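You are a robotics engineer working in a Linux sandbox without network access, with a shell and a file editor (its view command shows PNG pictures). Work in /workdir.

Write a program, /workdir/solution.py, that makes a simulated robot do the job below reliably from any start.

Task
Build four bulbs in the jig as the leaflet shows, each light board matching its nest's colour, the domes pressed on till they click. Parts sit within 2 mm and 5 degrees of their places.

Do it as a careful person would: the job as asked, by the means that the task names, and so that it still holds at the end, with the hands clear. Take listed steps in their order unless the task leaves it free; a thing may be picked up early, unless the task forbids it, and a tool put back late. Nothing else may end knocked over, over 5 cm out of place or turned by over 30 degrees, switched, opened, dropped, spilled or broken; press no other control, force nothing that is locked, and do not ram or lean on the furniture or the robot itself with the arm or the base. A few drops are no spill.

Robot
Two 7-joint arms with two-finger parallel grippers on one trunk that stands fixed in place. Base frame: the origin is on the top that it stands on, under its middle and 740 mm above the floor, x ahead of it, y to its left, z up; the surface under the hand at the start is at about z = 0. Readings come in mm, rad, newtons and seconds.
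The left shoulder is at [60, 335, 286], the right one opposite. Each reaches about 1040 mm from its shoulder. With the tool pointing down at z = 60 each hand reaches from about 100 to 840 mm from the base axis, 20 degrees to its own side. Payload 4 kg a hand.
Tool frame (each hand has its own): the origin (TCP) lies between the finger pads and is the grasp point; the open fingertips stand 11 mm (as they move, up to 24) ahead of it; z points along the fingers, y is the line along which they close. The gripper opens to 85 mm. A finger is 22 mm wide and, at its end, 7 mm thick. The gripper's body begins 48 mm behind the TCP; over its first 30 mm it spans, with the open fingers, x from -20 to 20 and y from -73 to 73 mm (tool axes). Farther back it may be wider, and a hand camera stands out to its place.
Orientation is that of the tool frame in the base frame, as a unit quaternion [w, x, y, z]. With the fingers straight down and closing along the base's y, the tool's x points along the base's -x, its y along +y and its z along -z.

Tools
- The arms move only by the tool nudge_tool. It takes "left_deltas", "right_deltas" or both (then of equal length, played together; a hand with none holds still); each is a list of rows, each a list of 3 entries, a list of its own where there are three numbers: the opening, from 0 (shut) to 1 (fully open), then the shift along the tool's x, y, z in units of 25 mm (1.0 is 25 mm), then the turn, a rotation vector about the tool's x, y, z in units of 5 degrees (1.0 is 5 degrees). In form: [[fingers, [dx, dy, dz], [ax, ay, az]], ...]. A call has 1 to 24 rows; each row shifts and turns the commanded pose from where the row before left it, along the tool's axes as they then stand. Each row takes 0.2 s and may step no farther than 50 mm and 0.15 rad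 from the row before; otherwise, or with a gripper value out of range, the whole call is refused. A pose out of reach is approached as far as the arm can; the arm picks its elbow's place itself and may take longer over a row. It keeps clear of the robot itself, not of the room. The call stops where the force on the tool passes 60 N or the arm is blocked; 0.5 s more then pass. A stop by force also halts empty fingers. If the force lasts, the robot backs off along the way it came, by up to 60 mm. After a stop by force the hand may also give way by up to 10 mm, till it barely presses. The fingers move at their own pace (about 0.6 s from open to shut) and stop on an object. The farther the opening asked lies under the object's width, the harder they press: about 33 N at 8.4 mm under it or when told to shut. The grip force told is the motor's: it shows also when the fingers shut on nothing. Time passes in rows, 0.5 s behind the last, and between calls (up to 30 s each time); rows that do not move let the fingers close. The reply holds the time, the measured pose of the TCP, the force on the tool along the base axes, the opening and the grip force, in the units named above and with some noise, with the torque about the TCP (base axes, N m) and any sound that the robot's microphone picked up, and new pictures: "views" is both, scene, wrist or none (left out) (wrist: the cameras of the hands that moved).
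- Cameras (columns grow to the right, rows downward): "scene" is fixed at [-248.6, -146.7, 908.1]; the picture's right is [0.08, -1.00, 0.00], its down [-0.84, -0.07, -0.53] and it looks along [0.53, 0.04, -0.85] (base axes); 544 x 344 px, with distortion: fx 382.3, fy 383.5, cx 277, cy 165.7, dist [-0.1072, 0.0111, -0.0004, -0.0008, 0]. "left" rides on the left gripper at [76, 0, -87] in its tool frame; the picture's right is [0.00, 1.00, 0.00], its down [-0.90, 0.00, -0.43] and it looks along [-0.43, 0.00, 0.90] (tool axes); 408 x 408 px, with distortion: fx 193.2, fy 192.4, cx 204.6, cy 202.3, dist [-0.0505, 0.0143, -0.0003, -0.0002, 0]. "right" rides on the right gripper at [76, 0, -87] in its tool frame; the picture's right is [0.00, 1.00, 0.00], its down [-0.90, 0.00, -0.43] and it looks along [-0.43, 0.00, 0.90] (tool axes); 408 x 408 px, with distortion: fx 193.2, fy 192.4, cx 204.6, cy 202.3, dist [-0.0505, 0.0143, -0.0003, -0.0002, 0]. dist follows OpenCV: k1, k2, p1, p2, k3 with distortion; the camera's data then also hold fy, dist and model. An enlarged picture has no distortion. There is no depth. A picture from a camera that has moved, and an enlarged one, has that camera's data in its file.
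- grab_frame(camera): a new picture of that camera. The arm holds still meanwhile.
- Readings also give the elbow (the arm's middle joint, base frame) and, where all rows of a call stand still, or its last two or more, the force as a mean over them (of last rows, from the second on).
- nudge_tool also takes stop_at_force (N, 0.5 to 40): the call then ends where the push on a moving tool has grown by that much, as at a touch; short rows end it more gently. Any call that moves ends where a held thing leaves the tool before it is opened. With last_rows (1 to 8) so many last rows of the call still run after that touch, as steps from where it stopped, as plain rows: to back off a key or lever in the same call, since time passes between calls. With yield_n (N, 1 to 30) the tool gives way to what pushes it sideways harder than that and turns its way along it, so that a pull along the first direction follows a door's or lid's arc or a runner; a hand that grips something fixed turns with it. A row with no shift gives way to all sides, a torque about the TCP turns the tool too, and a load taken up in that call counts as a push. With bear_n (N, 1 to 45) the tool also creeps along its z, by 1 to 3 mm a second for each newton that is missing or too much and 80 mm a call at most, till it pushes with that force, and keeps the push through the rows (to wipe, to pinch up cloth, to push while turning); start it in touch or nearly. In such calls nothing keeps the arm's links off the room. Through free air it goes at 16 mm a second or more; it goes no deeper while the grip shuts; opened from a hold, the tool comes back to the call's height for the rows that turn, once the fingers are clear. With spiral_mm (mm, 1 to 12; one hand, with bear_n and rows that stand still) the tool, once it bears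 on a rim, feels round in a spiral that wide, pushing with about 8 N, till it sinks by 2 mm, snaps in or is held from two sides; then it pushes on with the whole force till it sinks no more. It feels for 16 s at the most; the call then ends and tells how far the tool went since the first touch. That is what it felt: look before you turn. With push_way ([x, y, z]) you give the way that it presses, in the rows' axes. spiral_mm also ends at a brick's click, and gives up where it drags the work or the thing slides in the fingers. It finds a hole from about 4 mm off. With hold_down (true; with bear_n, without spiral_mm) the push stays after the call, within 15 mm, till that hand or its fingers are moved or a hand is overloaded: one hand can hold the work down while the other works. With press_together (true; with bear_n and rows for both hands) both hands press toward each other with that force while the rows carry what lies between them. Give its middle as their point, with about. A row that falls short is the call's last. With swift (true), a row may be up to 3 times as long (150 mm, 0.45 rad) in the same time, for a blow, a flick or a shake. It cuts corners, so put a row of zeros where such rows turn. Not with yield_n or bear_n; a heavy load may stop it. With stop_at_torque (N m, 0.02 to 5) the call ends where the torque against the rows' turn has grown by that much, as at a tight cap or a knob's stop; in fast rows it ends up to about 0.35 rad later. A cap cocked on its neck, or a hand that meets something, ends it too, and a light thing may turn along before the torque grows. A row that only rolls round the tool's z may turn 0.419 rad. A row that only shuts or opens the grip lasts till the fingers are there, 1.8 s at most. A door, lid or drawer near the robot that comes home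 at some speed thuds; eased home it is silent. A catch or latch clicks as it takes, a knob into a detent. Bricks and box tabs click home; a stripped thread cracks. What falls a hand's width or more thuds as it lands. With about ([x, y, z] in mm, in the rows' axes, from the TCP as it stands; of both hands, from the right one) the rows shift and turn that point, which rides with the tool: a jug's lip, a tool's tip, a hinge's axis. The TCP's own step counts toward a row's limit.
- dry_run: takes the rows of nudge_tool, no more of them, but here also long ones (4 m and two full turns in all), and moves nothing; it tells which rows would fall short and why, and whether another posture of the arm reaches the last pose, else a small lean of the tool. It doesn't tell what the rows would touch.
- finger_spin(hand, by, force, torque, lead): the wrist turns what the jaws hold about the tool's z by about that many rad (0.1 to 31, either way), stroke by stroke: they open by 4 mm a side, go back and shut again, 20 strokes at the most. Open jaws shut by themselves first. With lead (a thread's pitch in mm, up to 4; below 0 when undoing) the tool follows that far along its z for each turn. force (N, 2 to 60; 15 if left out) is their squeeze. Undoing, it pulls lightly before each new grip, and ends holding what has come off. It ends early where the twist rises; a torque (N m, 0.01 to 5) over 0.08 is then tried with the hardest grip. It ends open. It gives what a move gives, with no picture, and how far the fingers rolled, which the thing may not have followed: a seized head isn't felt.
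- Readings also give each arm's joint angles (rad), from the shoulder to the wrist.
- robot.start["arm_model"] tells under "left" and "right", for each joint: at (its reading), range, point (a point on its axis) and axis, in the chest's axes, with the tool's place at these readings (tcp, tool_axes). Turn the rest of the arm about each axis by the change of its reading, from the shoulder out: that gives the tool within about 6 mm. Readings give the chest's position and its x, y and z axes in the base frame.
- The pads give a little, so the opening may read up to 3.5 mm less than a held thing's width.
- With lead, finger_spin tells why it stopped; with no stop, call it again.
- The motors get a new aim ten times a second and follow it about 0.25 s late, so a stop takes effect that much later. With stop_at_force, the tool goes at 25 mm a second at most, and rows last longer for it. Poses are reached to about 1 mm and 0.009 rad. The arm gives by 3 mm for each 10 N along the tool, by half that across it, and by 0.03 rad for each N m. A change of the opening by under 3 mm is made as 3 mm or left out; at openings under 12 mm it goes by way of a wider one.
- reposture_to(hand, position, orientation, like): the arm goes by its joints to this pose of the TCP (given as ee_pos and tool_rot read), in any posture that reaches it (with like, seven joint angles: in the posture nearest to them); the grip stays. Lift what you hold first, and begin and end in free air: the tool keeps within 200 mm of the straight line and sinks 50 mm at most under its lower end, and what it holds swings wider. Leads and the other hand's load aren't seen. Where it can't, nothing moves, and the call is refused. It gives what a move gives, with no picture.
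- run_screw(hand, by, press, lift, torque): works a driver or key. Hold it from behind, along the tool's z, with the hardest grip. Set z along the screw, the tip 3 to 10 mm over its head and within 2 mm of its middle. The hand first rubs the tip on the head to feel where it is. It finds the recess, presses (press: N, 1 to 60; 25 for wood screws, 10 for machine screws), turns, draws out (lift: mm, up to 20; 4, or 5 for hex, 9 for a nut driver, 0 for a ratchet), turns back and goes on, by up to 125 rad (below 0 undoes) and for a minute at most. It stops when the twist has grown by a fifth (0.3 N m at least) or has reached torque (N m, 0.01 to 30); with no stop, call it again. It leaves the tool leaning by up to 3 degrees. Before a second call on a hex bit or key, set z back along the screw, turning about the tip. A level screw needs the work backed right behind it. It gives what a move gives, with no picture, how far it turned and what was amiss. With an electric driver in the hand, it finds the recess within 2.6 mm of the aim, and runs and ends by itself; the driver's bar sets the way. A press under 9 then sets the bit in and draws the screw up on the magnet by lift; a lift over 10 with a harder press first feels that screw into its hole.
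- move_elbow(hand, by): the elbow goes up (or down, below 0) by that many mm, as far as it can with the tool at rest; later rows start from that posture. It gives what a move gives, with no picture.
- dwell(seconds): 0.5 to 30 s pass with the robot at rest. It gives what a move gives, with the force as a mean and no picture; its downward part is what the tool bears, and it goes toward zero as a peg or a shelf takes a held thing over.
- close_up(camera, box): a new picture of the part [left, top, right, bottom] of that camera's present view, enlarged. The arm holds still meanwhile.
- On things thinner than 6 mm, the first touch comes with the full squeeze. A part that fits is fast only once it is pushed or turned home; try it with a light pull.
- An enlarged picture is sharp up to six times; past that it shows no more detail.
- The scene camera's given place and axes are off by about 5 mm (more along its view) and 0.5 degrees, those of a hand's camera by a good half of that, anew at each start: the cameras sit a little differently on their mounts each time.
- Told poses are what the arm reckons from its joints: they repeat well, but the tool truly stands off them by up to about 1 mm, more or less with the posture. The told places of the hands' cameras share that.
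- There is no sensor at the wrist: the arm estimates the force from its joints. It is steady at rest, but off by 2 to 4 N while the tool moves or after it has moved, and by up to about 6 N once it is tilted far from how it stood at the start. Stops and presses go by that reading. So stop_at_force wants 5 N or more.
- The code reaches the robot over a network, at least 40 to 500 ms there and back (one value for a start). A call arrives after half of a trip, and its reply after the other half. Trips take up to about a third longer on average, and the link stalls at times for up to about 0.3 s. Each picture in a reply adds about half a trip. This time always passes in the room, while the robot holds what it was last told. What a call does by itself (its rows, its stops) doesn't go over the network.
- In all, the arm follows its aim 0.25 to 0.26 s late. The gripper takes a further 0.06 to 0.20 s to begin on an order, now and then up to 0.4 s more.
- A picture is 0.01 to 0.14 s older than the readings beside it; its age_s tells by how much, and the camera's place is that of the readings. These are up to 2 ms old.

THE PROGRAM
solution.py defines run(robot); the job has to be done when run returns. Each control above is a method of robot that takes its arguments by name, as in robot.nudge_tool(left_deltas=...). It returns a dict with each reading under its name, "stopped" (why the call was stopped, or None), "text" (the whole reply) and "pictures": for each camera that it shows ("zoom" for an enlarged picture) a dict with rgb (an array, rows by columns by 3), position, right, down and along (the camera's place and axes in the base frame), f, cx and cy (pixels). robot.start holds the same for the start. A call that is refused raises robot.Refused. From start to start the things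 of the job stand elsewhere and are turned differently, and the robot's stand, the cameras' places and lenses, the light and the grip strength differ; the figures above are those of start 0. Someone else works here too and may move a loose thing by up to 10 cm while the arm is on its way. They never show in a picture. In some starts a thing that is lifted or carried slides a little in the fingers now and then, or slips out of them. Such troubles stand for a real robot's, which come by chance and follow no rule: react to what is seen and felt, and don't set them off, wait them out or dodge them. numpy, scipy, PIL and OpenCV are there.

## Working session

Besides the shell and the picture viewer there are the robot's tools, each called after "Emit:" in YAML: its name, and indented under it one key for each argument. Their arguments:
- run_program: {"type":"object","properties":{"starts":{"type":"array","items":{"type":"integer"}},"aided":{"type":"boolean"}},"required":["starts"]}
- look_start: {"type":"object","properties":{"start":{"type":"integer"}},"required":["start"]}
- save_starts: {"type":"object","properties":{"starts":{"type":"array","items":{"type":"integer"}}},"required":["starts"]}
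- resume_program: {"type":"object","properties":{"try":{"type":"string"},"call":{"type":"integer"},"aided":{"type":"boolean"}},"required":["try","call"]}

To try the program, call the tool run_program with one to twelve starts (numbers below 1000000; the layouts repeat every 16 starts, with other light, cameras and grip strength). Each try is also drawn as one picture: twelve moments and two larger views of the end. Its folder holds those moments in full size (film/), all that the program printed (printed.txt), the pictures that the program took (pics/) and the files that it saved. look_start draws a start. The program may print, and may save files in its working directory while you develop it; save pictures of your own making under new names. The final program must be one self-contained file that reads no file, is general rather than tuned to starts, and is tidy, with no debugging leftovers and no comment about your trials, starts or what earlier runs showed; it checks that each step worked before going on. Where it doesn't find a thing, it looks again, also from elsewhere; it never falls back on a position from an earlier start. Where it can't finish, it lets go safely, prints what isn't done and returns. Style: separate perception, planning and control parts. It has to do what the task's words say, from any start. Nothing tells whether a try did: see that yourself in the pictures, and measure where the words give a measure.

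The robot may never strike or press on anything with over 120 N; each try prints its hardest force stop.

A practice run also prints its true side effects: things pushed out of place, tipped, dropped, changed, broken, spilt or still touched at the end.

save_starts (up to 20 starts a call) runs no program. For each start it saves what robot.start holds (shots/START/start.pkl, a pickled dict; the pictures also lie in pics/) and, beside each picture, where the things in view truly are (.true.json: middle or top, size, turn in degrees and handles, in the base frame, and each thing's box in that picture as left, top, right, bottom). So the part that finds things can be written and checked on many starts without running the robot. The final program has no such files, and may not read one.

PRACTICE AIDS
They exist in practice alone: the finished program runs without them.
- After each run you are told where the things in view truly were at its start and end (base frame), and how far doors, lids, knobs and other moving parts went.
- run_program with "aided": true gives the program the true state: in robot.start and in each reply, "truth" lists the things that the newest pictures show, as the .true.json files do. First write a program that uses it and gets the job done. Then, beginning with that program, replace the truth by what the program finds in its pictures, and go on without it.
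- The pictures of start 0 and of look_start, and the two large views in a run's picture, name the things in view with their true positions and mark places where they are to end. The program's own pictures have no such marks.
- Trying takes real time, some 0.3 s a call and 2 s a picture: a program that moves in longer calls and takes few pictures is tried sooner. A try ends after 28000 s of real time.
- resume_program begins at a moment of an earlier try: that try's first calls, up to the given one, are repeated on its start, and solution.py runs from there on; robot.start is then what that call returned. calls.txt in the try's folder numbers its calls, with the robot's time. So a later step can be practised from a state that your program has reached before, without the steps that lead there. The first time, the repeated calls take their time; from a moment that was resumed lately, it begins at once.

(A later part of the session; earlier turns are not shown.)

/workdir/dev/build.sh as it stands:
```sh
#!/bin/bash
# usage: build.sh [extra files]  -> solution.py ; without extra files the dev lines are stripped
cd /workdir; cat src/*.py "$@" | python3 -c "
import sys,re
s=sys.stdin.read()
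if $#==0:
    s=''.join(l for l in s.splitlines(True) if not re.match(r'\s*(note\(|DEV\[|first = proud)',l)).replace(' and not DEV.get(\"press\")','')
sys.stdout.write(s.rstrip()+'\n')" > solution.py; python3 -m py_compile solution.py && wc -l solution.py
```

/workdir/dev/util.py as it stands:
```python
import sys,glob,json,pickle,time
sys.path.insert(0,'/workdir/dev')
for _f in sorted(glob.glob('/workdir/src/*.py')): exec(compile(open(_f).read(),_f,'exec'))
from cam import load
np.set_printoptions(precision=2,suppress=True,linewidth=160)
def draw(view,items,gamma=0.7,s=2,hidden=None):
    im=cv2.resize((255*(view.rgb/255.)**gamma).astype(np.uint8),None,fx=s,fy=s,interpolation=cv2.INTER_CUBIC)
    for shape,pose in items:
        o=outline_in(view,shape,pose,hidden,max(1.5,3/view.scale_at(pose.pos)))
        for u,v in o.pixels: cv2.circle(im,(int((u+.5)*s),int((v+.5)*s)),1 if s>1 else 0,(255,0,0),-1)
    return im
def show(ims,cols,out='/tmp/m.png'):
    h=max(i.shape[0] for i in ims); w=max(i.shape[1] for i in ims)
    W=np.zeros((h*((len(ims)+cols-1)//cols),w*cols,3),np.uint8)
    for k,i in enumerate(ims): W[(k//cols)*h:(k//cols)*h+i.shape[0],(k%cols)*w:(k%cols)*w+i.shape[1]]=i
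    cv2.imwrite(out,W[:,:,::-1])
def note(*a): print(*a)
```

View /tmp/m.png

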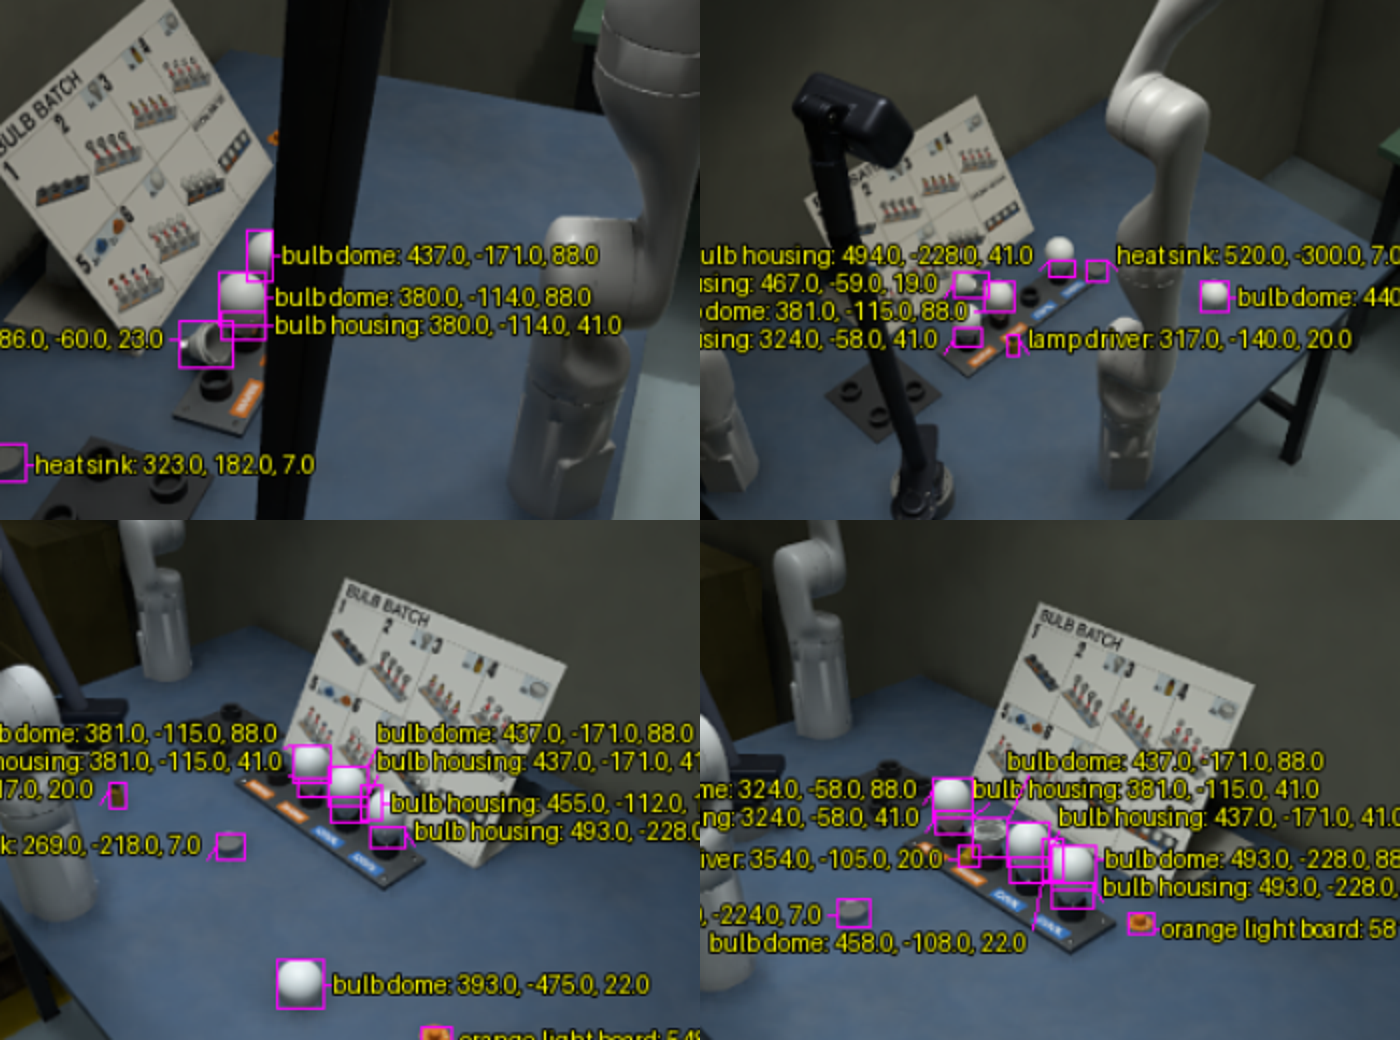

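```bash
cd /workdir && sed -n '64,73p' runs/021_start118/log.txt | cut -c1-200; sed -n '88,97p' runs/021_start118/calls.txt; grep -l "isn't in the .* hand" runs/0[0-2]*/log.txt | head -30; for r in runs/0{0,1}*/log.txt runs/02[0-5]*/log.txt; do grep -H -B3 "isn't in the .* hand" $r | cut -c6-190; done | head -40; sed -n '/^304/,/^320/p' runs/027_start97/log.txt | cut -c1-200 | head; grep -B4 "^236 SET" runs/027_start98/log.txt | cut -c1-200
```

```text
202   seat [-0.1  0.5  0. ] sup 0.88 n 203
208   down end [ 0.6 -0.4 -0.5] F [0.2 1.1 0.2]
210   pic 23
210   placed True [ 0.1 -0.1  0. ] sup 0.69
210 housing [322.5  17.9  18.9] tilt 74 right 3 cost 4.4 lean 38 slant 0
217   pic 24
217   seen [-0.7  1.3  0. ] score 0.46
228   grasped width 50.5 force 24 lag [-0.5  0.4  0.1]
234 SETBACK the housing isn't in the right hand; the opening is 43.5 mm
237   pic 25
88 217.4 s reposture_to
89 217.5 s close_up
90 226.2 s nudge_tool
91 227.9 s nudge_tool
92 230.1 s nudge_tool
93 233.6 s reposture_to
94 235.1 s nudge_tool
95 236.9 s reposture_to
96 237.0 s close_up
97 247.7 s reposture_to
runs/014_start34/log.txt
runs/015_start40/log.txt
runs/015_start41/log.txt
runs/015_start43/log.txt
runs/018_start64/log.txt
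runs/020_start100/log.txt
runs/020_start77/log.txt
runs/021_start112/log.txt
runs/021_start113/log.txt
runs/021_start118/log.txt
runs/027_start100/log.txt
runs/027_start101/log.txt
runs/027_start96/log.txt
runs/027_start97/log.txt
runs/027_start98/log.txt
runs/027_start99/log.txt
014_start34/log.txt-423   placed [ 0.1 -1.   0. ] tilt [0. 0.] sup 0.84; [ 0.1 -0.9 -0.1] tilt [-0.1 -0.1] sup 0.84;
014_start34/log.txt-423 sink [ 126.8 -216.4    7. ] right 1 cost 2.5 lean 24
014_start34/log.txt-441   seen [0.6 0.2 0. ] score 0.53
014_start34/log.txt:448 SETBACK the sink isn't in the right hand: the fingers are at 32.3 mm
015_start40/log.txt-770 dome [ 419.8 -302.9   22.2] right 0 cost 0.3 lean 0
015_start40/log.txt-774   pic 72
015_start40/log.txt-774   seen [-0.4  0.3  0. ] score 0.78
015_start40/log.txt:783 SETBACK the dome isn't in the right hand: the fingers are at 47.3 mm
015_start41/log.txt-573   pic 54
015_start41/log.txt-573   seen [-1.2 -0.   0. ] score 0.75
015_start41/log.txt-580   grasped width 14.0 force 25 lag [-0.1  0.5 -1. ]
015_start41/log.txt:585 SETBACK the board isn't in the right hand: the fingers are at 5.2 mm
015_start43/log.txt-486 sink [ 354.  -334.4    7. ] right 3 cost 0.1 lean 0
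015_start43/log.txt-492   pic 39
015_start43/log.txt-492   seen [-2.4 -1.   0. ] score 0.79
015_start43/log.txt:501 SETBACK the sink isn't in the right hand: the fingers are at 31.9 mm
018_start64/log.txt-428 sink [ 276.4 -288.3    7. ] tilt 0 left 2 cost 0.6 lean 0 slant 0
018_start64/log.txt-434   pic 43
018_start64/log.txt-434   seen [-0.7  3.2 -0. ] score 0.60
018_start64/log.txt:445 SETBACK the sink isn't in the left hand: the fingers are at 31.5 mm
020_start100/log.txt-136 housing [286.6 274.9  31. ] tilt 0 right 3 cost 0.6 lean 0 slant 0
020_start100/log.txt-155   pic 18
020_start100/log.txt-155   seen [ 1.8 -1.6  0. ] score 0.50
020_start100/log.txt:164 SETBACK the housing isn't in the right hand; the opening is 43.9 mm
020_start77/log.txt-206 housing [ 214.8 -305.1   31. ] tilt 0 left 3 cost 1.7 lean 12 slant 0
020_start77/log.txt-220   pic 24
020_start77/log.txt-220   seen [ 0.6 -0.5  0. ] score 0.47
020_start77/log.txt:229 SETBACK the housing isn't in the left hand; the opening is 44.0 mm
021_start112/log.txt-593 sink [ 389.9 -324.9    6.8] tilt 0 right 0 cost 0.2 lean 0 slant 0
021_start112/log.txt-597   pic 45
021_start112/log.txt-597   seen [-3.  -1.5  0. ] score 0.60
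021_start112/log.txt:608 SETBACK the sink isn't in the right hand; the opening is 31.7 mm
021_start113/log.txt-510 sink [ 349.7 -199.3    6.8] tilt 0 right 1 cost 0.2 lean 0 slant 0
021_start113/log.txt-514   pic 41
021_start113/log.txt-514   seen [-2.7  0.8  0. ] score 0.60
021_start113/log.txt:524 SETBACK the sink isn't in the right hand; the opening is 32.4 mm
021_start118/log.txt-217   pic 24
021_start118/log.txt-217   seen [-0.7  1.3  0. ] score 0.46
021_start118/log.txt-228   grasped width 50.5 force 24 lag [-0.5  0.4  0.1]
021_start118/log.txt:234 SETBACK the housing isn't in the right hand; the opening is 43.5 mm
189 look round [323.1 -56.2  41. ] ['dome [ 352.5 -236.2   22.3] 0 0.76', 'driver [ 284.1 -133.2   19.5] 0 0.71', 'driver [ 496.8 -153.9   19.5] 0 0.62', 'driver [244.4 -29.3  19.5] 0 0.59', 'sink [ 2
189 housing [191.1 264.1  31. ] tilt 0 right 0 cost 2.8 lean 24 slant 38
223   pic 18
223   seen [-1.3 -0.4  0. ] score 0.49
236 SETBACK the housing isn't in the right hand; the opening is 43.2 mmgrep: runs/00*/log.txt: No such file or directory
```

```bash
cd /workdir && dev/build.sh dev/z_dev.py && export OMP_NUM_THREADS=1 && timeout 400 python3 dev/fake.py 0 0 "range(2)"
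```

```text
2327 solution.py
0 OK 694s cpu 56 worst (18, 'right hand swing t133') housing>73 
1 OK 706s cpu 52 worst (9, 'right fingers swing t376')  
```

Emit:
run_program:
  starts: [120,121,122,123,124,125,126,127]

```text
start 120: the program ran to its end; ended at 785 s after 391 calls; force stops 0; side effects: none; picture: runs/029_start120/film.png
truly, at the start (base frame, mm): bulb housing middle [269.0, -175.0, 31.0], turned 136.0 degrees; lamp driver middle [58.0, 87.0, 20.0], turned -105.0 degrees; heat sink middle [328.0, 26.0, 7.0], turned -125.0 degrees; orange light board middle [493.0, -157.0, 7.0], turned -136.0 degrees; bulb housing middle [142.0, 190.0, 31.0], turned 130.0 degrees; lamp driver middle [281.0, -6.0, 20.0], turned -47.0 degrees; heat sink middle [134.0, -80.0, 7.0], turned 176.0 degrees; orange light board middle [221.0, -334.0, 7.0], turned -62.0 degrees; bulb housing middle [347.0, 220.0, 31.0], turned 2.0 degrees; lamp driver middle [485.0, -86.0, 20.0], turned -101.0 degrees; heat sink middle [497.0, -363.0, 7.0], turned 125.0 degrees; blue light board middle [663.0, -254.0, 7.0], turned 103.0 degrees; bulb housing middle [272.0, 88.0, 37.0], turned 66.0 degrees; lamp driver middle [152.0, -293.0, 20.0], turned 159.0 degrees; heat sink middle [499.0, -474.0, 7.0], turned -17.0 degrees; blue light board middle [665.0, -520.0, 7.0], turned -85.0 degrees
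truly, at the end (base frame, mm): bulb housing middle [494.0, -228.0, 41.0], turned 91.0 degrees; heat sink middle [323.0, -58.0, 73.0], turned -125.0 degrees; orange light board middle [324.0, -58.0, 84.0], turned -92.0 degrees; bulb housing middle [380.0, -114.0, 41.0], turned 55.0 degrees; lamp driver middle [324.0, -58.0, 44.0], turned -52.0 degrees; bulb housing middle [437.0, -171.0, 41.0], turned -73.0 degrees; lamp driver middle [437.0, -171.0, 44.0], turned -124.0 degrees; heat sink middle [494.0, -228.0, 73.0], turned 156.0 degrees; blue light board middle [494.0, -227.0, 84.0], turned 74.0 degrees; bulb housing middle [324.0, -58.0, 41.0], turned 36.0 degrees; bulb dome middle [437.0, -171.0, 88.0], turned 177.0 degrees; bulb dome middle [494.0, -228.0, 88.0], turned -19.0 degrees; bulb dome middle [324.0, -58.0, 88.0], turned 166.0 degrees; bulb dome middle [380.0, -114.0, 88.0], turned 49.0 degrees
785 end [5, 5, 5, 5] [real 892 cpu 119 MB 319]
Four bulbs are built.

start 121: the program ran to its end; ended at 944 s after 400 calls; force stops 0; side effects: none; picture: runs/029_start121/film.png
truly, at the start (base frame, mm): bulb housing middle [81.0, 146.0, 31.0], turned 123.0 degrees; lamp driver middle [130.0, -215.0, 20.0], turned -17.0 degrees; heat sink middle [255.0, -403.0, 7.0], turned -112.0 degrees; orange light board middle [590.0, -289.0, 7.0], turned 44.0 degrees; bulb housing middle [220.0, -118.0, 31.0], turned -129.0 degrees; lamp driver middle [27.0, -134.0, 20.0], turned 176.0 degrees; heat sink middle [514.0, -164.0, 7.0], turned -48.0 degrees; orange light board middle [478.0, -580.0, 7.0], turned -149.0 degrees; bulb housing middle [345.0, 229.0, 31.0], turned 15.0 degrees; lamp driver middle [371.0, -197.0, 20.0],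 turned 143.0 degrees; heat sink middle [504.0, -497.0, 7.0], turned 169.0 degrees; blue light board middle [580.0, -422.0, 7.0], turned -91.0 degrees; bulb housing middle [393.0, -46.0, 18.0], turned -137.0 degrees; lamp driver middle [78.0, -56.0, 20.0], turned 21.0 degrees; heat sink middle [269.0, -283.0, 7.0], turned -132.0 degrees; blue light board middle [759.0, -324.0, 7.0], turned 177.0 degrees
truly, at the end (base frame, mm): bulb housing middle [380.0, -115.0, 41.0], turned 107.0 degrees; orange light board middle [323.0, -58.0, 84.0], turned 118.0 degrees; bulb housing middle [324.0, -58.0, 41.0], turned -145.0 degrees; heat sink middle [324.0, -58.0, 73.0], turned -4.0 degrees; bulb housing middle [437.0, -171.0, 41.0], turned -15.0 degrees; lamp driver middle [437.0, -171.0, 44.0], turned 140.0 degrees; bulb housing middle [493.0, -228.0, 41.0], turned 104.0 degrees; blue light board middle [437.0, -171.0, 84.0], turned 132.0 degrees; bulb dome middle [324.0, -58.0, 88.0], turned 12.0 degrees; bulb dome middle [380.0, -115.0, 88.0], turned -140.0 degrees; bulb dome middle [493.0, -228.0, 88.0], turned 143.0 degrees; bulb dome middle [437.0, -171.0, 88.0], turned -125.0 degrees
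944 end [5, 5, 5, 5] [real 976 cpu 114 MB 319]
Four bulbs are built.

start 122: the program ran to its end; ended at 878 s after 412 calls; force stops 0; side effects: none; picture: runs/029_start122/film.png
truly, at the start (base frame, mm): bulb housing middle [190.0, 27.0, 37.0], turned -66.0 degrees; lamp driver middle [395.0, 253.0, 20.0], turned 12.0 degrees; heat sink middle [312.0, -364.0, 7.0], turned 76.0 degrees; orange light board middle [438.0, -335.0, 7.0], turned 64.0 degrees; bulb housing middle [213.0, -88.0, 31.0], turned -44.0 degrees; lamp driver middle [60.0, -61.0, 20.0], turned 78.0 degrees; heat sink middle [401.0, -273.0, 7.0], turned 139.0 degrees; orange light board middle [602.0, -271.0, 7.0], turned 38.0 degrees; bulb housing middle [132.0, 194.0, 31.0], turned -55.0 degrees; lamp driver middle [277.0, -7.0, 20.0], turned -102.0 degrees; heat sink middle [136.0, -150.0, 7.0], turned 95.0 degrees; blue light board middle [781.0, -455.0, 7.0], turned -55.0 degrees; bulb housing middle [371.0, -42.0, 31.0], turned 169.0 degrees; lamp driver middle [160.0, -247.0, 20.0], turned -77.0 degrees; heat sink middle [349.0, -223.0, 7.0], turned -107.0 degrees; blue light board middle [711.0, -257.0, 7.0], turned -88.0 degrees
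truly, at the end (base frame, mm): bulb housing middle [437.0, -171.0, 41.0], turned -81.0 degrees; orange light board middle [381.0, -114.0, 84.0], turned 137.0 degrees; bulb housing middle [380.0, -115.0, 41.0], turned -90.0 degrees; heat sink middle [438.0, -172.0, 73.0], turned 140.0 degrees; orange light board middle [324.0, -58.0, 84.0], turned 35.0 degrees; bulb housing middle [324.0, -58.0, 41.0], turned -55.0 degrees; lamp driver middle [380.0, -114.0, 44.0], turned -128.0 degrees; heat sink middle [324.0, -58.0, 73.0], turned 140.0 degrees; blue light board middle [437.0, -171.0, 84.0], turned -71.0 degrees; bulb housing middle [494.0, -228.0, 41.0], turned 124.0 degrees; heat sink middle [381.0, -114.0, 73.0], turned -93.0 degrees; blue light board middle [494.0, -228.0, 84.0], turned -56.0 degrees; bulb dome middle [437.0, -172.0, 88.0], turned -151.0 degrees; bulb dome middle [494.0, -228.0, 88.0], turned -58.0 degrees; bulb dome middle [380.0, -115.0, 88.0], turned -135.0 degrees; bulb dome middle [324.0, -58.0, 88.0], turned 103.0 degrees
126 SETBACK the housing isn't where it was [real 214]
511 SETBACK the sink isn't in the right hand; the opening is 30.9 mm [real 618]
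878 end [5, 5, 5, 5] [real 977 cpu 139 MB 349]
Four bulbs are built.

start 123: the program ran to its end; ended at 1007 s after 429 calls; force stops 0; side effects: none; picture: runs/029_start123/film.png
truly, at the start (base frame, mm): bulb housing middle [-20.0, 145.0, 18.0], turned -66.0 degrees; lamp driver middle [-50.0, -145.0, 20.0], turned -28.0 degrees; heat sink middle [275.0, -241.0, 7.0], turned -117.0 degrees; orange light board middle [515.0, -220.0, 7.0], turned -159.0 degrees; bulb housing middle [175.0, -343.0, 31.0], turned 65.0 degrees; lamp driver middle [124.0, -74.0, 20.0], turned -42.0 degrees; heat sink middle [350.0, -335.0, 7.0], turned 37.0 degrees; orange light board middle [657.0, -475.0, 7.0], turned -105.0 degrees; bulb housing middle [251.0, 25.0, 31.0], turned -148.0 degrees; lamp driver middle [347.0, -72.0, 20.0], turned 41.0 degrees; heat sink middle [321.0, -515.0, 7.0], turned 32.0 degrees; blue light board middle [398.0, -601.0, 7.0], turned -139.0 degrees; bulb housing middle [285.0, 199.0, 31.0], turned 143.0 degrees; lamp driver middle [205.0, -193.0, 20.0], turned -124.0 degrees; heat sink middle [569.0, -425.0, 7.0], turned -48.0 degrees; blue light board middle [435.0, -394.0, 7.0], turned 64.0 degrees
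truly, at the end (base frame, mm): bulb housing middle [310.0, -115.0, 41.0], turned 92.0 degrees; orange light board middle [310.0, -115.0, 84.0], turned -114.0 degrees; bulb housing middle [423.0, -228.0, 41.0], turned 80.0 degrees; bulb housing middle [253.0, -58.0, 41.0], turned 117.0 degrees; lamp driver middle [423.0, -228.0, 44.0], turned 26.0 degrees; bulb housing middle [367.0, -171.0, 41.0], turned 98.0 degrees; heat sink middle [254.0, -58.0, 73.0], turned -33.0 degrees; bulb dome middle [253.0, -58.0, 88.0], turned -98.0 degrees; bulb dome middle [367.0, -171.0, 88.0], turned -35.0 degrees; bulb dome middle [423.0, -228.0, 88.0], turned 57.0 degrees; bulb dome middle [310.0, -115.0, 88.0], turned 70.0 degrees
142 SETBACK the housing isn't in the right hand; the opening is 43.2 mm [real 208]
1007 end [5, 5, 5, 5] [real 1068 cpu 163 MB 315]
Four bulbs are built.

start 124: the program ran to its end; ended at 772 s after 401 calls; force stops 0; side effects: none; picture: runs/029_start124/film.png
truly, at the start (base frame, mm): bulb housing middle [180.0, 52.0, 37.0], turned -47.0 degrees; lamp driver middle [271.0, 297.0, 20.0], turned -7.0 degrees; heat sink middle [399.0, -268.0, 7.0], turned -42.0 degrees; orange light board middle [385.0, -436.0, 7.0], turned 99.0 degrees; bulb housing middle [169.0, -115.0, 31.0], turned -143.0 degrees; lamp driver middle [111.0, 189.0, 20.0], turned 3.0 degrees; heat sink middle [523.0, -174.0, 7.0], turned 48.0 degrees; orange light board middle [653.0, -553.0, 7.0], turned -86.0 degrees; bulb housing middle [63.0, 121.0, 31.0], turned 117.0 degrees; lamp driver middle [97.0, -69.0, 20.0], turned -95.0 degrees; heat sink middle [233.0, -216.0, 7.0], turned -147.0 degrees; blue light board middle [750.0, -195.0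, 7.0], turned 26.0 degrees; bulb housing middle [465.0, -91.0, 31.0], turned -149.0 degrees; lamp driver middle [409.0, -60.0, 20.0], turned 96.0 degrees; heat sink middle [311.0, -149.0, 7.0], turned -151.0 degrees; blue light board middle [669.0, -241.0, 7.0], turned -54.0 degrees
truly, at the end (base frame, mm): bulb housing middle [324.0, -58.0, 41.0], turned -91.0 degrees; heat sink middle [437.0, -171.0, 73.0], turned -41.0 degrees; bulb housing middle [494.0, -227.0, 41.0], turned 127.0 degrees; heat sink middle [494.0, -228.0, 73.0], turned 48.0 degrees; bulb housing middle [381.0, -115.0, 41.0], turned 103.0 degrees; bulb housing middle [437.0, -171.0, 41.0], turned -163.0 degrees; lamp driver middle [437.0, -172.0, 44.0], turned 92.0 degrees; heat sink middle [324.0, -58.0, 73.0], turned -150.0 degrees; blue light board middle [494.0, -227.0, 84.0], turned -24.0 degrees; bulb dome middle [381.0, -115.0, 88.0], turned -14.0 degrees; bulb dome middle [494.0, -227.0, 88.0], turned -54.0 degrees; bulb dome middle [437.0, -171.0, 88.0], turned 107.0 degrees; bulb dome middle [324.0, -58.0, 88.0], turned -66.0 degrees
772 end [5, 5, 5, 5] [real 860 cpu 101 MB 353]
Four bulbs are built.

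start 125: the program ran to its end; ended at 843 s after 397 calls; force stops 0; side effects: none; picture: runs/029_start125/film.png
truly, at the start (base frame, mm): bulb housing middle [215.0, -305.0, 31.0], turned 127.0 degrees; lamp driver middle [105.0, 109.0, 20.0], turned 23.0 degrees; heat sink middle [386.0, -45.0, 7.0], turned 66.0 degrees; orange light board middle [750.0, -295.0, 7.0], turned 55.0 degrees; bulb housing middle [264.0, 6.0, 37.0], turned -12.0 degrees; lamp driver middle [392.0, 175.0, 20.0], turned -96.0 degrees; heat sink middle [534.0, -183.0, 7.0], turned -61.0 degrees; orange light board middle [670.0, -292.0, 7.0], turned -49.0 degrees; bulb housing middle [269.0, 104.0, 37.0], turned 134.0 degrees; lamp driver middle [303.0, -184.0, 20.0], turned -141.0 degrees; heat sink middle [569.0, -323.0, 7.0], turned -7.0 degrees; blue light board middle [369.0, -219.0, 7.0], turned 66.0 degrees; bulb housing middle [147.0, -169.0, 31.0], turned -51.0 degrees; lamp driver middle [218.0, -133.0, 20.0], turned -109.0 degrees; heat sink middle [327.0, -306.0, 7.0], turned -51.0 degrees; blue light board middle [687.0, -373.0, 7.0], turned 92.0 degrees
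truly, at the end (base frame, mm): bulb housing middle [493.0, -228.0, 41.0], turned 157.0 degrees; heat sink middle [381.0, -115.0, 73.0], turned 51.0 degrees; orange light board middle [380.0, -115.0, 84.0], turned 85.0 degrees; bulb housing middle [437.0, -171.0, 41.0], turned -27.0 degrees; heat sink middle [437.0, -171.0, 73.0], turned -61.0 degrees; orange light board middle [324.0, -57.0, 84.0], turned -5.0 degrees; bulb housing middle [380.0, -115.0, 41.0], turned 118.0 degrees; lamp driver middle [437.0, -171.0, 44.0], turned -135.0 degrees; heat sink middle [493.0, -228.0, 73.0], turned 8.0 degrees; blue light board middle [437.0, -171.0, 84.0], turned 81.0 degrees; bulb housing middle [324.0, -58.0, 41.0], turned -6.0 degrees; heat sink middle [324.0, -58.0, 73.0], turned -21.0 degrees; blue light board middle [493.0, -227.0, 84.0], turned 163.0 degrees; bulb dome middle [493.0, -228.0, 88.0], turned -139.0 degrees; bulb dome middle [324.0, -58.0, 88.0], turned 145.0 degrees; bulb dome middle [380.0, -115.0, 88.0], turned 51.0 degrees
843 end [5, 5, 5, 5] [real 899 cpu 109 MB 318]
Four bulbs are built.

start 126: the program ran to its end; ended at 74 s after 36 calls; force stops 0; side effects: none; picture: runs/029_start126/film.png
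truly, at the start (base frame, mm): bulb housing middle [397.0, -86.0, 19.0], turned -28.0 degrees; lamp driver middle [288.0, -195.0, 20.0], turned -152.0 degrees; heat sink middle [329.0, -479.0, 7.0], turned 69.0 degrees; orange light board middle [354.0, -334.0, 7.0], turned 113.0 degrees; bulb housing middle [217.0, -75.0, 31.0], turned -60.0 degrees; lamp driver middle [298.0, -43.0, 20.0], turned 6.0 degrees; heat sink middle [544.0, -366.0, 7.0], turned -88.0 degrees; orange light board middle [638.0, -320.0, 7.0], turned 57.0 degrees; bulb housing middle [288.0, 209.0, 31.0], turned 132.0 degrees; lamp driver middle [239.0, -164.0, 20.0], turned 149.0 degrees; heat sink middle [480.0, -181.0, 7.0], turned -149.0 degrees; blue light board middle [487.0, -451.0, 7.0], turned 144.0 degrees; bulb housing middle [59.0, -156.0, 31.0], turned 118.0 degrees; heat sink middle [279.0, -267.0, 7.0], turned 45.0 degrees; blue light board middle [548.0, -264.0, 7.0], turned 148.0 degrees; bulb dome middle [376.0, -621.0, 22.0], turned 86.0 degrees
truly, at the end (base frame, mm): bulb housing middle [397.0, -86.0, 19.0], turned -28.0 degrees; lamp driver middle [288.0, -195.0, 20.0], turned -152.0 degrees; heat sink middle [329.0, -479.0, 7.0], turned 69.0 degrees; orange light board middle [354.0, -334.0, 7.0], turned 113.0 degrees; bulb housing middle [217.0, -75.0, 31.0], turned -60.0 degrees; lamp driver middle [298.0, -43.0, 20.0], turned 6.0 degrees; heat sink middle [544.0, -366.0, 7.0], turned -88.0 degrees; orange light board middle [638.0, -320.0, 7.0], turned 57.0 degrees; bulb housing middle [288.0, 209.0, 31.0], turned 132.0 degrees; lamp driver middle [239.0, -164.0, 20.0], turned 149.0 degrees; heat sink middle [480.0, -181.0, 7.0], turned -149.0 degrees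; blue light board middle [487.0, -451.0, 7.0], turned 144.0 degrees; bulb housing middle [59.0, -156.0, 31.0], turned 118.0 degrees; lamp driver middle [106.0, 173.0, 20.0], turned -34.0 degrees; heat sink middle [279.0, -267.0, 7.0], turned 45.0 degrees; blue light board middle [548.0, -264.0, 7.0], turned 148.0 degrees
The job is broken off: the right camera can't make out the nests.
74 SETBACK CRASH Traceback (most recent call last):
  File "solution.py", line 2281, in run
    job.scout.prepare()
    ~~~~~~~~~~~~~~~~~^^
  File "solution.py", line 1904, in prepare
    close_views, poses = self.calibrate(right)
                         ~~~~~~~~~~~~~~^^^^^^^
  File "solution.py", line 1951, in calibrate
    raise Setback(f"the {arm.side} camera can't make out the nests")
<run_path>.Setback: the right camera can't make out the nests
 [real 82]
74 end [] [real 82 cpu 6 MB 254]
Not done: no bulb is begun.

start 127: the program ran to its end; ended at 764 s after 399 calls; force stops 0; side effects: none; picture: runs/029_start127/film.png
truly, at the start (base frame, mm): bulb housing middle [369.0, -38.0, 31.0], turned -103.0 degrees; lamp driver middle [162.0, -239.0, 20.0], turned -62.0 degrees; heat sink middle [212.0, -197.0, 7.0], turned 166.0 degrees; orange light board middle [688.0, -429.0, 7.0], turned -177.0 degrees; bulb housing middle [479.0, -122.0, 31.0], turned -78.0 degrees; lamp driver middle [98.0, -16.0, 20.0], turned -90.0 degrees; heat sink middle [275.0, -356.0, 7.0], turned 84.0 degrees; orange light board middle [672.0, -326.0, 7.0], turned 172.0 degrees; bulb housing middle [283.0, 219.0, 31.0], turned -23.0 degrees; lamp driver middle [124.0, -111.0, 20.0], turned 100.0 degrees; heat sink middle [547.0, -172.0, 7.0], turned 156.0 degrees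; blue light board middle [299.0, -247.0, 7.0], turned 15.0 degrees; bulb housing middle [225.0, -84.0, 31.0], turned -44.0 degrees; lamp driver middle [360.0, -220.0, 20.0], turned -11.0 degrees; heat sink middle [541.0, -557.0, 7.0], turned 65.0 degrees; blue light board middle [851.0, -239.0, 7.0], turned -61.0 degrees
truly, at the end (base frame, mm): bulb housing middle [381.0, -115.0, 41.0], turned -104.0 degrees; orange light board middle [324.0, -58.0, 84.0], turned -177.0 degrees; bulb housing middle [494.0, -228.0, 41.0], turned -90.0 degrees; orange light board middle [381.0, -114.0, 84.0], turned -113.0 degrees; bulb housing middle [437.0, -171.0, 41.0], turned -39.0 degrees; heat sink middle [381.0, -114.0, 73.0], turned -174.0 degrees; blue light board middle [437.0, -172.0, 84.0], turned 46.0 degrees; bulb housing middle [324.0, -58.0, 41.0], turned -44.0 degrees; lamp driver middle [437.0, -172.0, 44.0], turned -18.0 degrees; bulb dome middle [494.0, -228.0, 88.0], turned 64.0 degrees; bulb dome middle [437.0, -171.0, 88.0], turned -61.0 degrees; bulb dome middle [324.0, -58.0, 88.0], turned -44.0 degrees; bulb dome middle [381.0, -115.0, 88.0], turned -63.0 degrees
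764 end [5, 5, 5, 5] [real 857 cpu 98 MB 314]
Four bulbs are built.
```

```bash
cd /workdir && cut -c1-200 runs/029_start126/log.txt | head -40; cat dev/pm.py; cat src/d_bench.py; python3 dev/pm.py 4 330 029_126:1 2 3 4 5 6 7 8 9 10 11 12
```

```text
11   pic 1
11   pic 2
14   pic 3
14   pic 4
19   pic 5
19   pic 6
24   pic 7
24   pic 8
37   pic 9
42   pic 10
47   pic 11
47 calib right None inf [-0.7 -4.  10. ] [  37.2 -241.    10. ]
52   pic 12
52 calib right None inf [-0.7 -4.  10. ] [  37.2 -241.    10. ]
62   pic 13
62 calib right None inf [-0.7 -4.  10. ] [  37.2 -241.    10. ]
68   pic 14
68 calib right None inf [-0.7 -4.  10. ] [  37.2 -241.    10. ]
74   pic 15
74 calib right None inf [-0.7 -4.  10. ] [  37.2 -241.    10. ]
74 SETBACK CRASH Traceback (most recent call last):
  File "solution.py", line 2281, in run
    job.scout.prepare()
    ~~~~~~~~~~~~~~~~~^^
  File "solution.py", line 1904, in prepare
    close_views, poses = self.calibrate(right)
                         ~~~~~~~~~~~~~~^^^^^^^
  File "solution.py", line 1951, in calibrate
    raise Setback(f"the {arm.side} camera can't make out the nests")
<run_path>.Setback: the right camera can't make out the nests

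74 end []
import sys,cv2,numpy as np,glob
# usage: pm.py cols size run:pic ...
cols,size=int(sys.argv[1]),int(sys.argv[2]); ims=[]; run=None
for a in sys.argv[3:]:
    if ':' in a: run,a=a.split(':')
    d=glob.glob(f'/workdir/runs/{run.split("_")[0]}_start{run.split("_")[1]}')[0]
    f=sorted(glob.glob(d+'/pics/*zoom.png'),key=lambda s:int(s.split('/')[-1].split('_')[0]))[int(a)-1]
    im=cv2.resize(cv2.imread(f),(size,size),interpolation=cv2.INTER_AREA); im=(255*(im/255.)**0.75).astype(np.uint8)
    cv2.putText(im,f'{run}:{a}',(3,14),0,0.45,(0,255,255),1); ims.append(im)
W=np.zeros((size*((len(ims)+cols-1)//cols),size*cols,3),np.uint8)
for k,i in enumerate(ims): W[k//cols*size:(k//cols+1)*size,k%cols*size:(k%cols+1)*size]=i
cv2.imwrite('/tmp/m.png',W)
# ======================================================================================
# Perception: colours, and the things that stay on the bench
# ======================================================================================

def chroma(view):
    """Warmth (red over blue), greenness and brightness of each pixel, on a log scale."""
    red, green, blue = np.moveaxis(np.log(cv2.GaussianBlur(view.rgb.astype(np.float32), (0, 0), 1.2) + 4), 2, 0)
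    return red - blue, green - (red + blue) / 2, (red + green + blue) / 3


def table_tint(views):
    """The warmth of the table top, the commonest of the bluer colours, as this camera shows it."""
    warmth = np.concatenate([chroma(view)[0][::4, ::4].ravel() for view in views])
    counts, edges = np.histogram(warmth[warmth < np.percentile(warmth, 60)], bins=100, range=(-1.5, 0.5))
    return float(edges[np.convolve(counts, np.hanning(9), "same").argmax()] + 0.01)


def sort_colours(view, tint):
    """Gives a view its masks: for each class of colour, how far each pixel belongs to it, from 0 to 1."""
    def over(values, threshold, width):
        return np.clip((values - threshold) / width + 0.5, 0, 1)

    warmth, greenness, brightness = chroma(view)
    warmth = warmth - tint
    table = over(-np.abs(warmth - 0.02), -0.18, 0.08)
    sums = cv2.GaussianBlur(cv2.resize(np.dstack([table * brightness, table]), (32, 32), interpolation=cv2.INTER_AREA),
                            (0, 0), 3.0)
    level = (sums[..., 0] + 1e-3 * np.median(brightness)) / (sums[..., 1] + 1e-3)
    brightness = brightness - cv2.resize(level, brightness.shape[::-1])
    slope = np.sqrt(view.tensor[..., 0] + view.tensor[..., 2])
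    busy = over(cv2.GaussianBlur(slope, (0, 0), 1.5), 0.025 + 0.4 * view.grain, 0.015)
    table *= (1 - over(brightness, 0.4, 0.2)) * (1 - busy * over(brightness, 0.03, 0.1))
    grey = np.maximum(over(warmth, 0.2, 0.08), over(brightness, 0.55, 0.2) * over(warmth, 0.05, 0.1))
    grey *= over(-warmth, -0.85, 0.15)
    light = grey * over(brightness, -0.05, 0.3)
    view.tint, view.brightness = tint, brightness
    view.masks = {
        "table": table,
        "grey": grey,
        "light": light,
        "dark": grey * over(-brightness, 0.1, 0.2),
        "plain": light * over(-slope, -0.03 - 0.6 * view.grain, 0.02),
        "warm": over(warmth, 0.65, 0.3),
        "orange": over(warmth, 0.7, 0.3) * over(0.25 * (warmth + tint) - greenness, 0.0, 0.1),
        "blue": over(-warmth, -0.02, 0.15) * over(brightness, -0.25, 0.2) * (1 - table),
    }
    return view


def agreement(views, marks, places):
    """For each place (x, y, angle) of a thing: how well its marks (points, mask, sign) fit the views."""
    c, s = np.cos(places[:, 2:]), np.sin(places[:, 2:])
    total = np.zeros(len(places))
    for points, mask, sign in marks:
        x, y, z = points.T
        world = np.stack([places[:, :1] + c * x - s * y, places[:, 1:2] + s * x + c * y, z + 0 * c], -1)
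        votes, seen = 0, 0
        for view in views:
            pixels = view.project(world)
            inside = view.inside(pixels)
            votes, seen = votes + inside * (2 * view.lookup(view.masks[mask], pixels) - 1), seen + inside
        total += sign * (votes / np.maximum(seen, 1)).mean(1)
    return total / sum(abs(sign) for _, _, sign in marks)


def find_place(views, marks, places, step):
    """The best pose for a thing with these marks(margin), searched from coarse to fine; and its score."""
    rough = [(points[::1 + len(points) // 16], mask, sign) for points, mask, sign in marks(step / 2)]
    scores = np.concatenate([agreement(views, rough, batch) for batch in np.array_split(places, 20)])
    around = grid(*[(-1, 0, 1)] * 3) * [1, 1, 2 / np.ptp(rough[0][0][:, 0])]
    found = []
    for place in places[np.argsort(-scores)[:6]]:
        for size in step * 0.75 ** np.arange(2, 12):
            trials = place + size * around
            scores = agreement(views, marks(max(4.0, size)), trials)
            place = trials[scores.argmax()]
        found.append((scores.max(), place))
    score, (x, y, angle) = max(found, key=lambda entry: entry[0])
    return standing(x, y, angle=angle), score


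def border(low, high, margin, height=0.0):
    """Points round a rectangle, margin outside of it."""
    (left, near), (right, far) = np.subtract(low, margin), np.add(high, margin)
    corners = np.array([(left, near), (right, near), (right, far), (left, far)])
    points = np.vstack([np.linspace(a, b, 12, endpoint=False) for a, b in zip(corners, np.roll(corners, -1, 0))])
    return np.column_stack([points, np.full(len(points), height)])


def label_points(k):
    return border((-28, -10), (28, 10), -2.0, NEST_FLOOR) + [(k - 1.5) * NEST_PITCH, LABEL_OFFSET, 0]


def leaflet_marks(margin):
    length = np.hypot(*LEAFLET_TOP)
    lean = np.array([X, [0, *np.divide(LEAFLET_TOP, length)], 0 * UP])
    inner, outer = (border((-LEAFLET_WIDTH / 2, 0), (LEAFLET_WIDTH / 2, length), m) @ lean for m in (-margin, margin))
    return [(inner[inner[:, 2] < 150], "light", 1), (outer[outer[:, 2] < 150], "table", 1)]


def jig_marks(margin):
    labels = np.vstack([label_points(k)[::3] for k in range(4)])
    rings = np.vstack([[(k - 1.5) * NEST_PITCH, 0, 32] + 17 * heading(a) for k in range(4) for a in range(6)])
    return [(border(*JIG_PLATE, -margin, NEST_FLOOR), "table", -1), (border(*JIG_PLATE, margin), "table", 1),
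            (labels, "grey", -0.5), (rings, "light", -0.5)]


def tray_marks(margin):
    return [(border(*TRAY_PLATE, -margin, TRAY_FLOOR), "dark", 1), (border(*TRAY_PLATE, margin), "table", 1)]


def extend_table(bench, views):
    """Widens the table's outline by all of its top that the views show."""
    seen = [view.on_level(np.argwhere(cv2.erode(view.masks["table"], np.ones((9, 9)))[::4, ::4] > 0.9)[:, ::-1] * 4, 0)
            for view in views]
    seen = np.vstack([bench.top] + [points[np.linalg.norm(points, axis=1) < 1100, :2] for points in seen])
    if len(seen):
        bench.top = cv2.convexHull(seen.astype(np.float32), clockwise=False)[:, 0]


def find_wall(hull, leaflet):
    """The table's back edge: the longest side of its outline behind the leaflet."""
    sides = [standing(*a, angle=bearing(a - b)) for a, b in zip(hull, np.roll(hull, -1, 0))]
    lengths = np.linalg.norm(hull - np.roll(hull, -1, 0), axis=1)
    behind = [(length, side) for length, side in zip(lengths, sides)
              if angle_between(side.rot[:, 1], leaflet.rot[:, 1]) < 0.6 and side.local(leaflet.pos)[1] < -100]
    if behind:
        return max(behind, key=lambda entry: entry[0])[1]
    return leaflet.shifted(LEAFLET_DEPTH * leaflet.rot[:, 1])


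def find_bench(views, bench):
    """Leaflet, wall, jig and tray, as far as the views show them."""
    def places(step, span, turns):
        spots = grid(np.arange(-100, 950, step), np.arange(-700, 450, step), np.arange(turns) * span / turns)
        points = spots * [1, 1, 0]
        shown = [v.inside(v.project(points)) * (1 - v.lookup(v.masks["table"], v.project(points))) for v in views]
        return spots[np.max(shown, 0) > 0.5]

    extend_table(bench, views)
    leaflet, score = find_place(views, leaflet_marks, places(40, 2 * np.pi, 24), 40)
    if score > 0.4:
        bench.leaflet, bench.wall = leaflet, find_wall(bench.top, leaflet)
    jig, score = find_place(views, jig_marks, places(24, 2 * np.pi, 36), 24)
    if score > 0.4:
        bench.jig = jig
    tray, score = find_place(views, tray_marks, places(30, np.pi / 2, 6), 30)
    if score > 0.3:
        bench.tray = tray


def label_colour(views, jig, k):
    """The colour of the label at nest k, or None."""
    votes = {"orange": 0.0, "blue": 0.0}
    for view, colour in itertools.product(views, votes):
        pixels = view.project(jig.apply(label_points(k)))
        votes[colour] += (view.lookup(view.masks[colour], pixels) * view.inside(pixels)).sum()
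    best, other = sorted(votes, key=votes.get, reverse=True)
    return best if votes[best] > 10 + 3 * votes[other] else None
```

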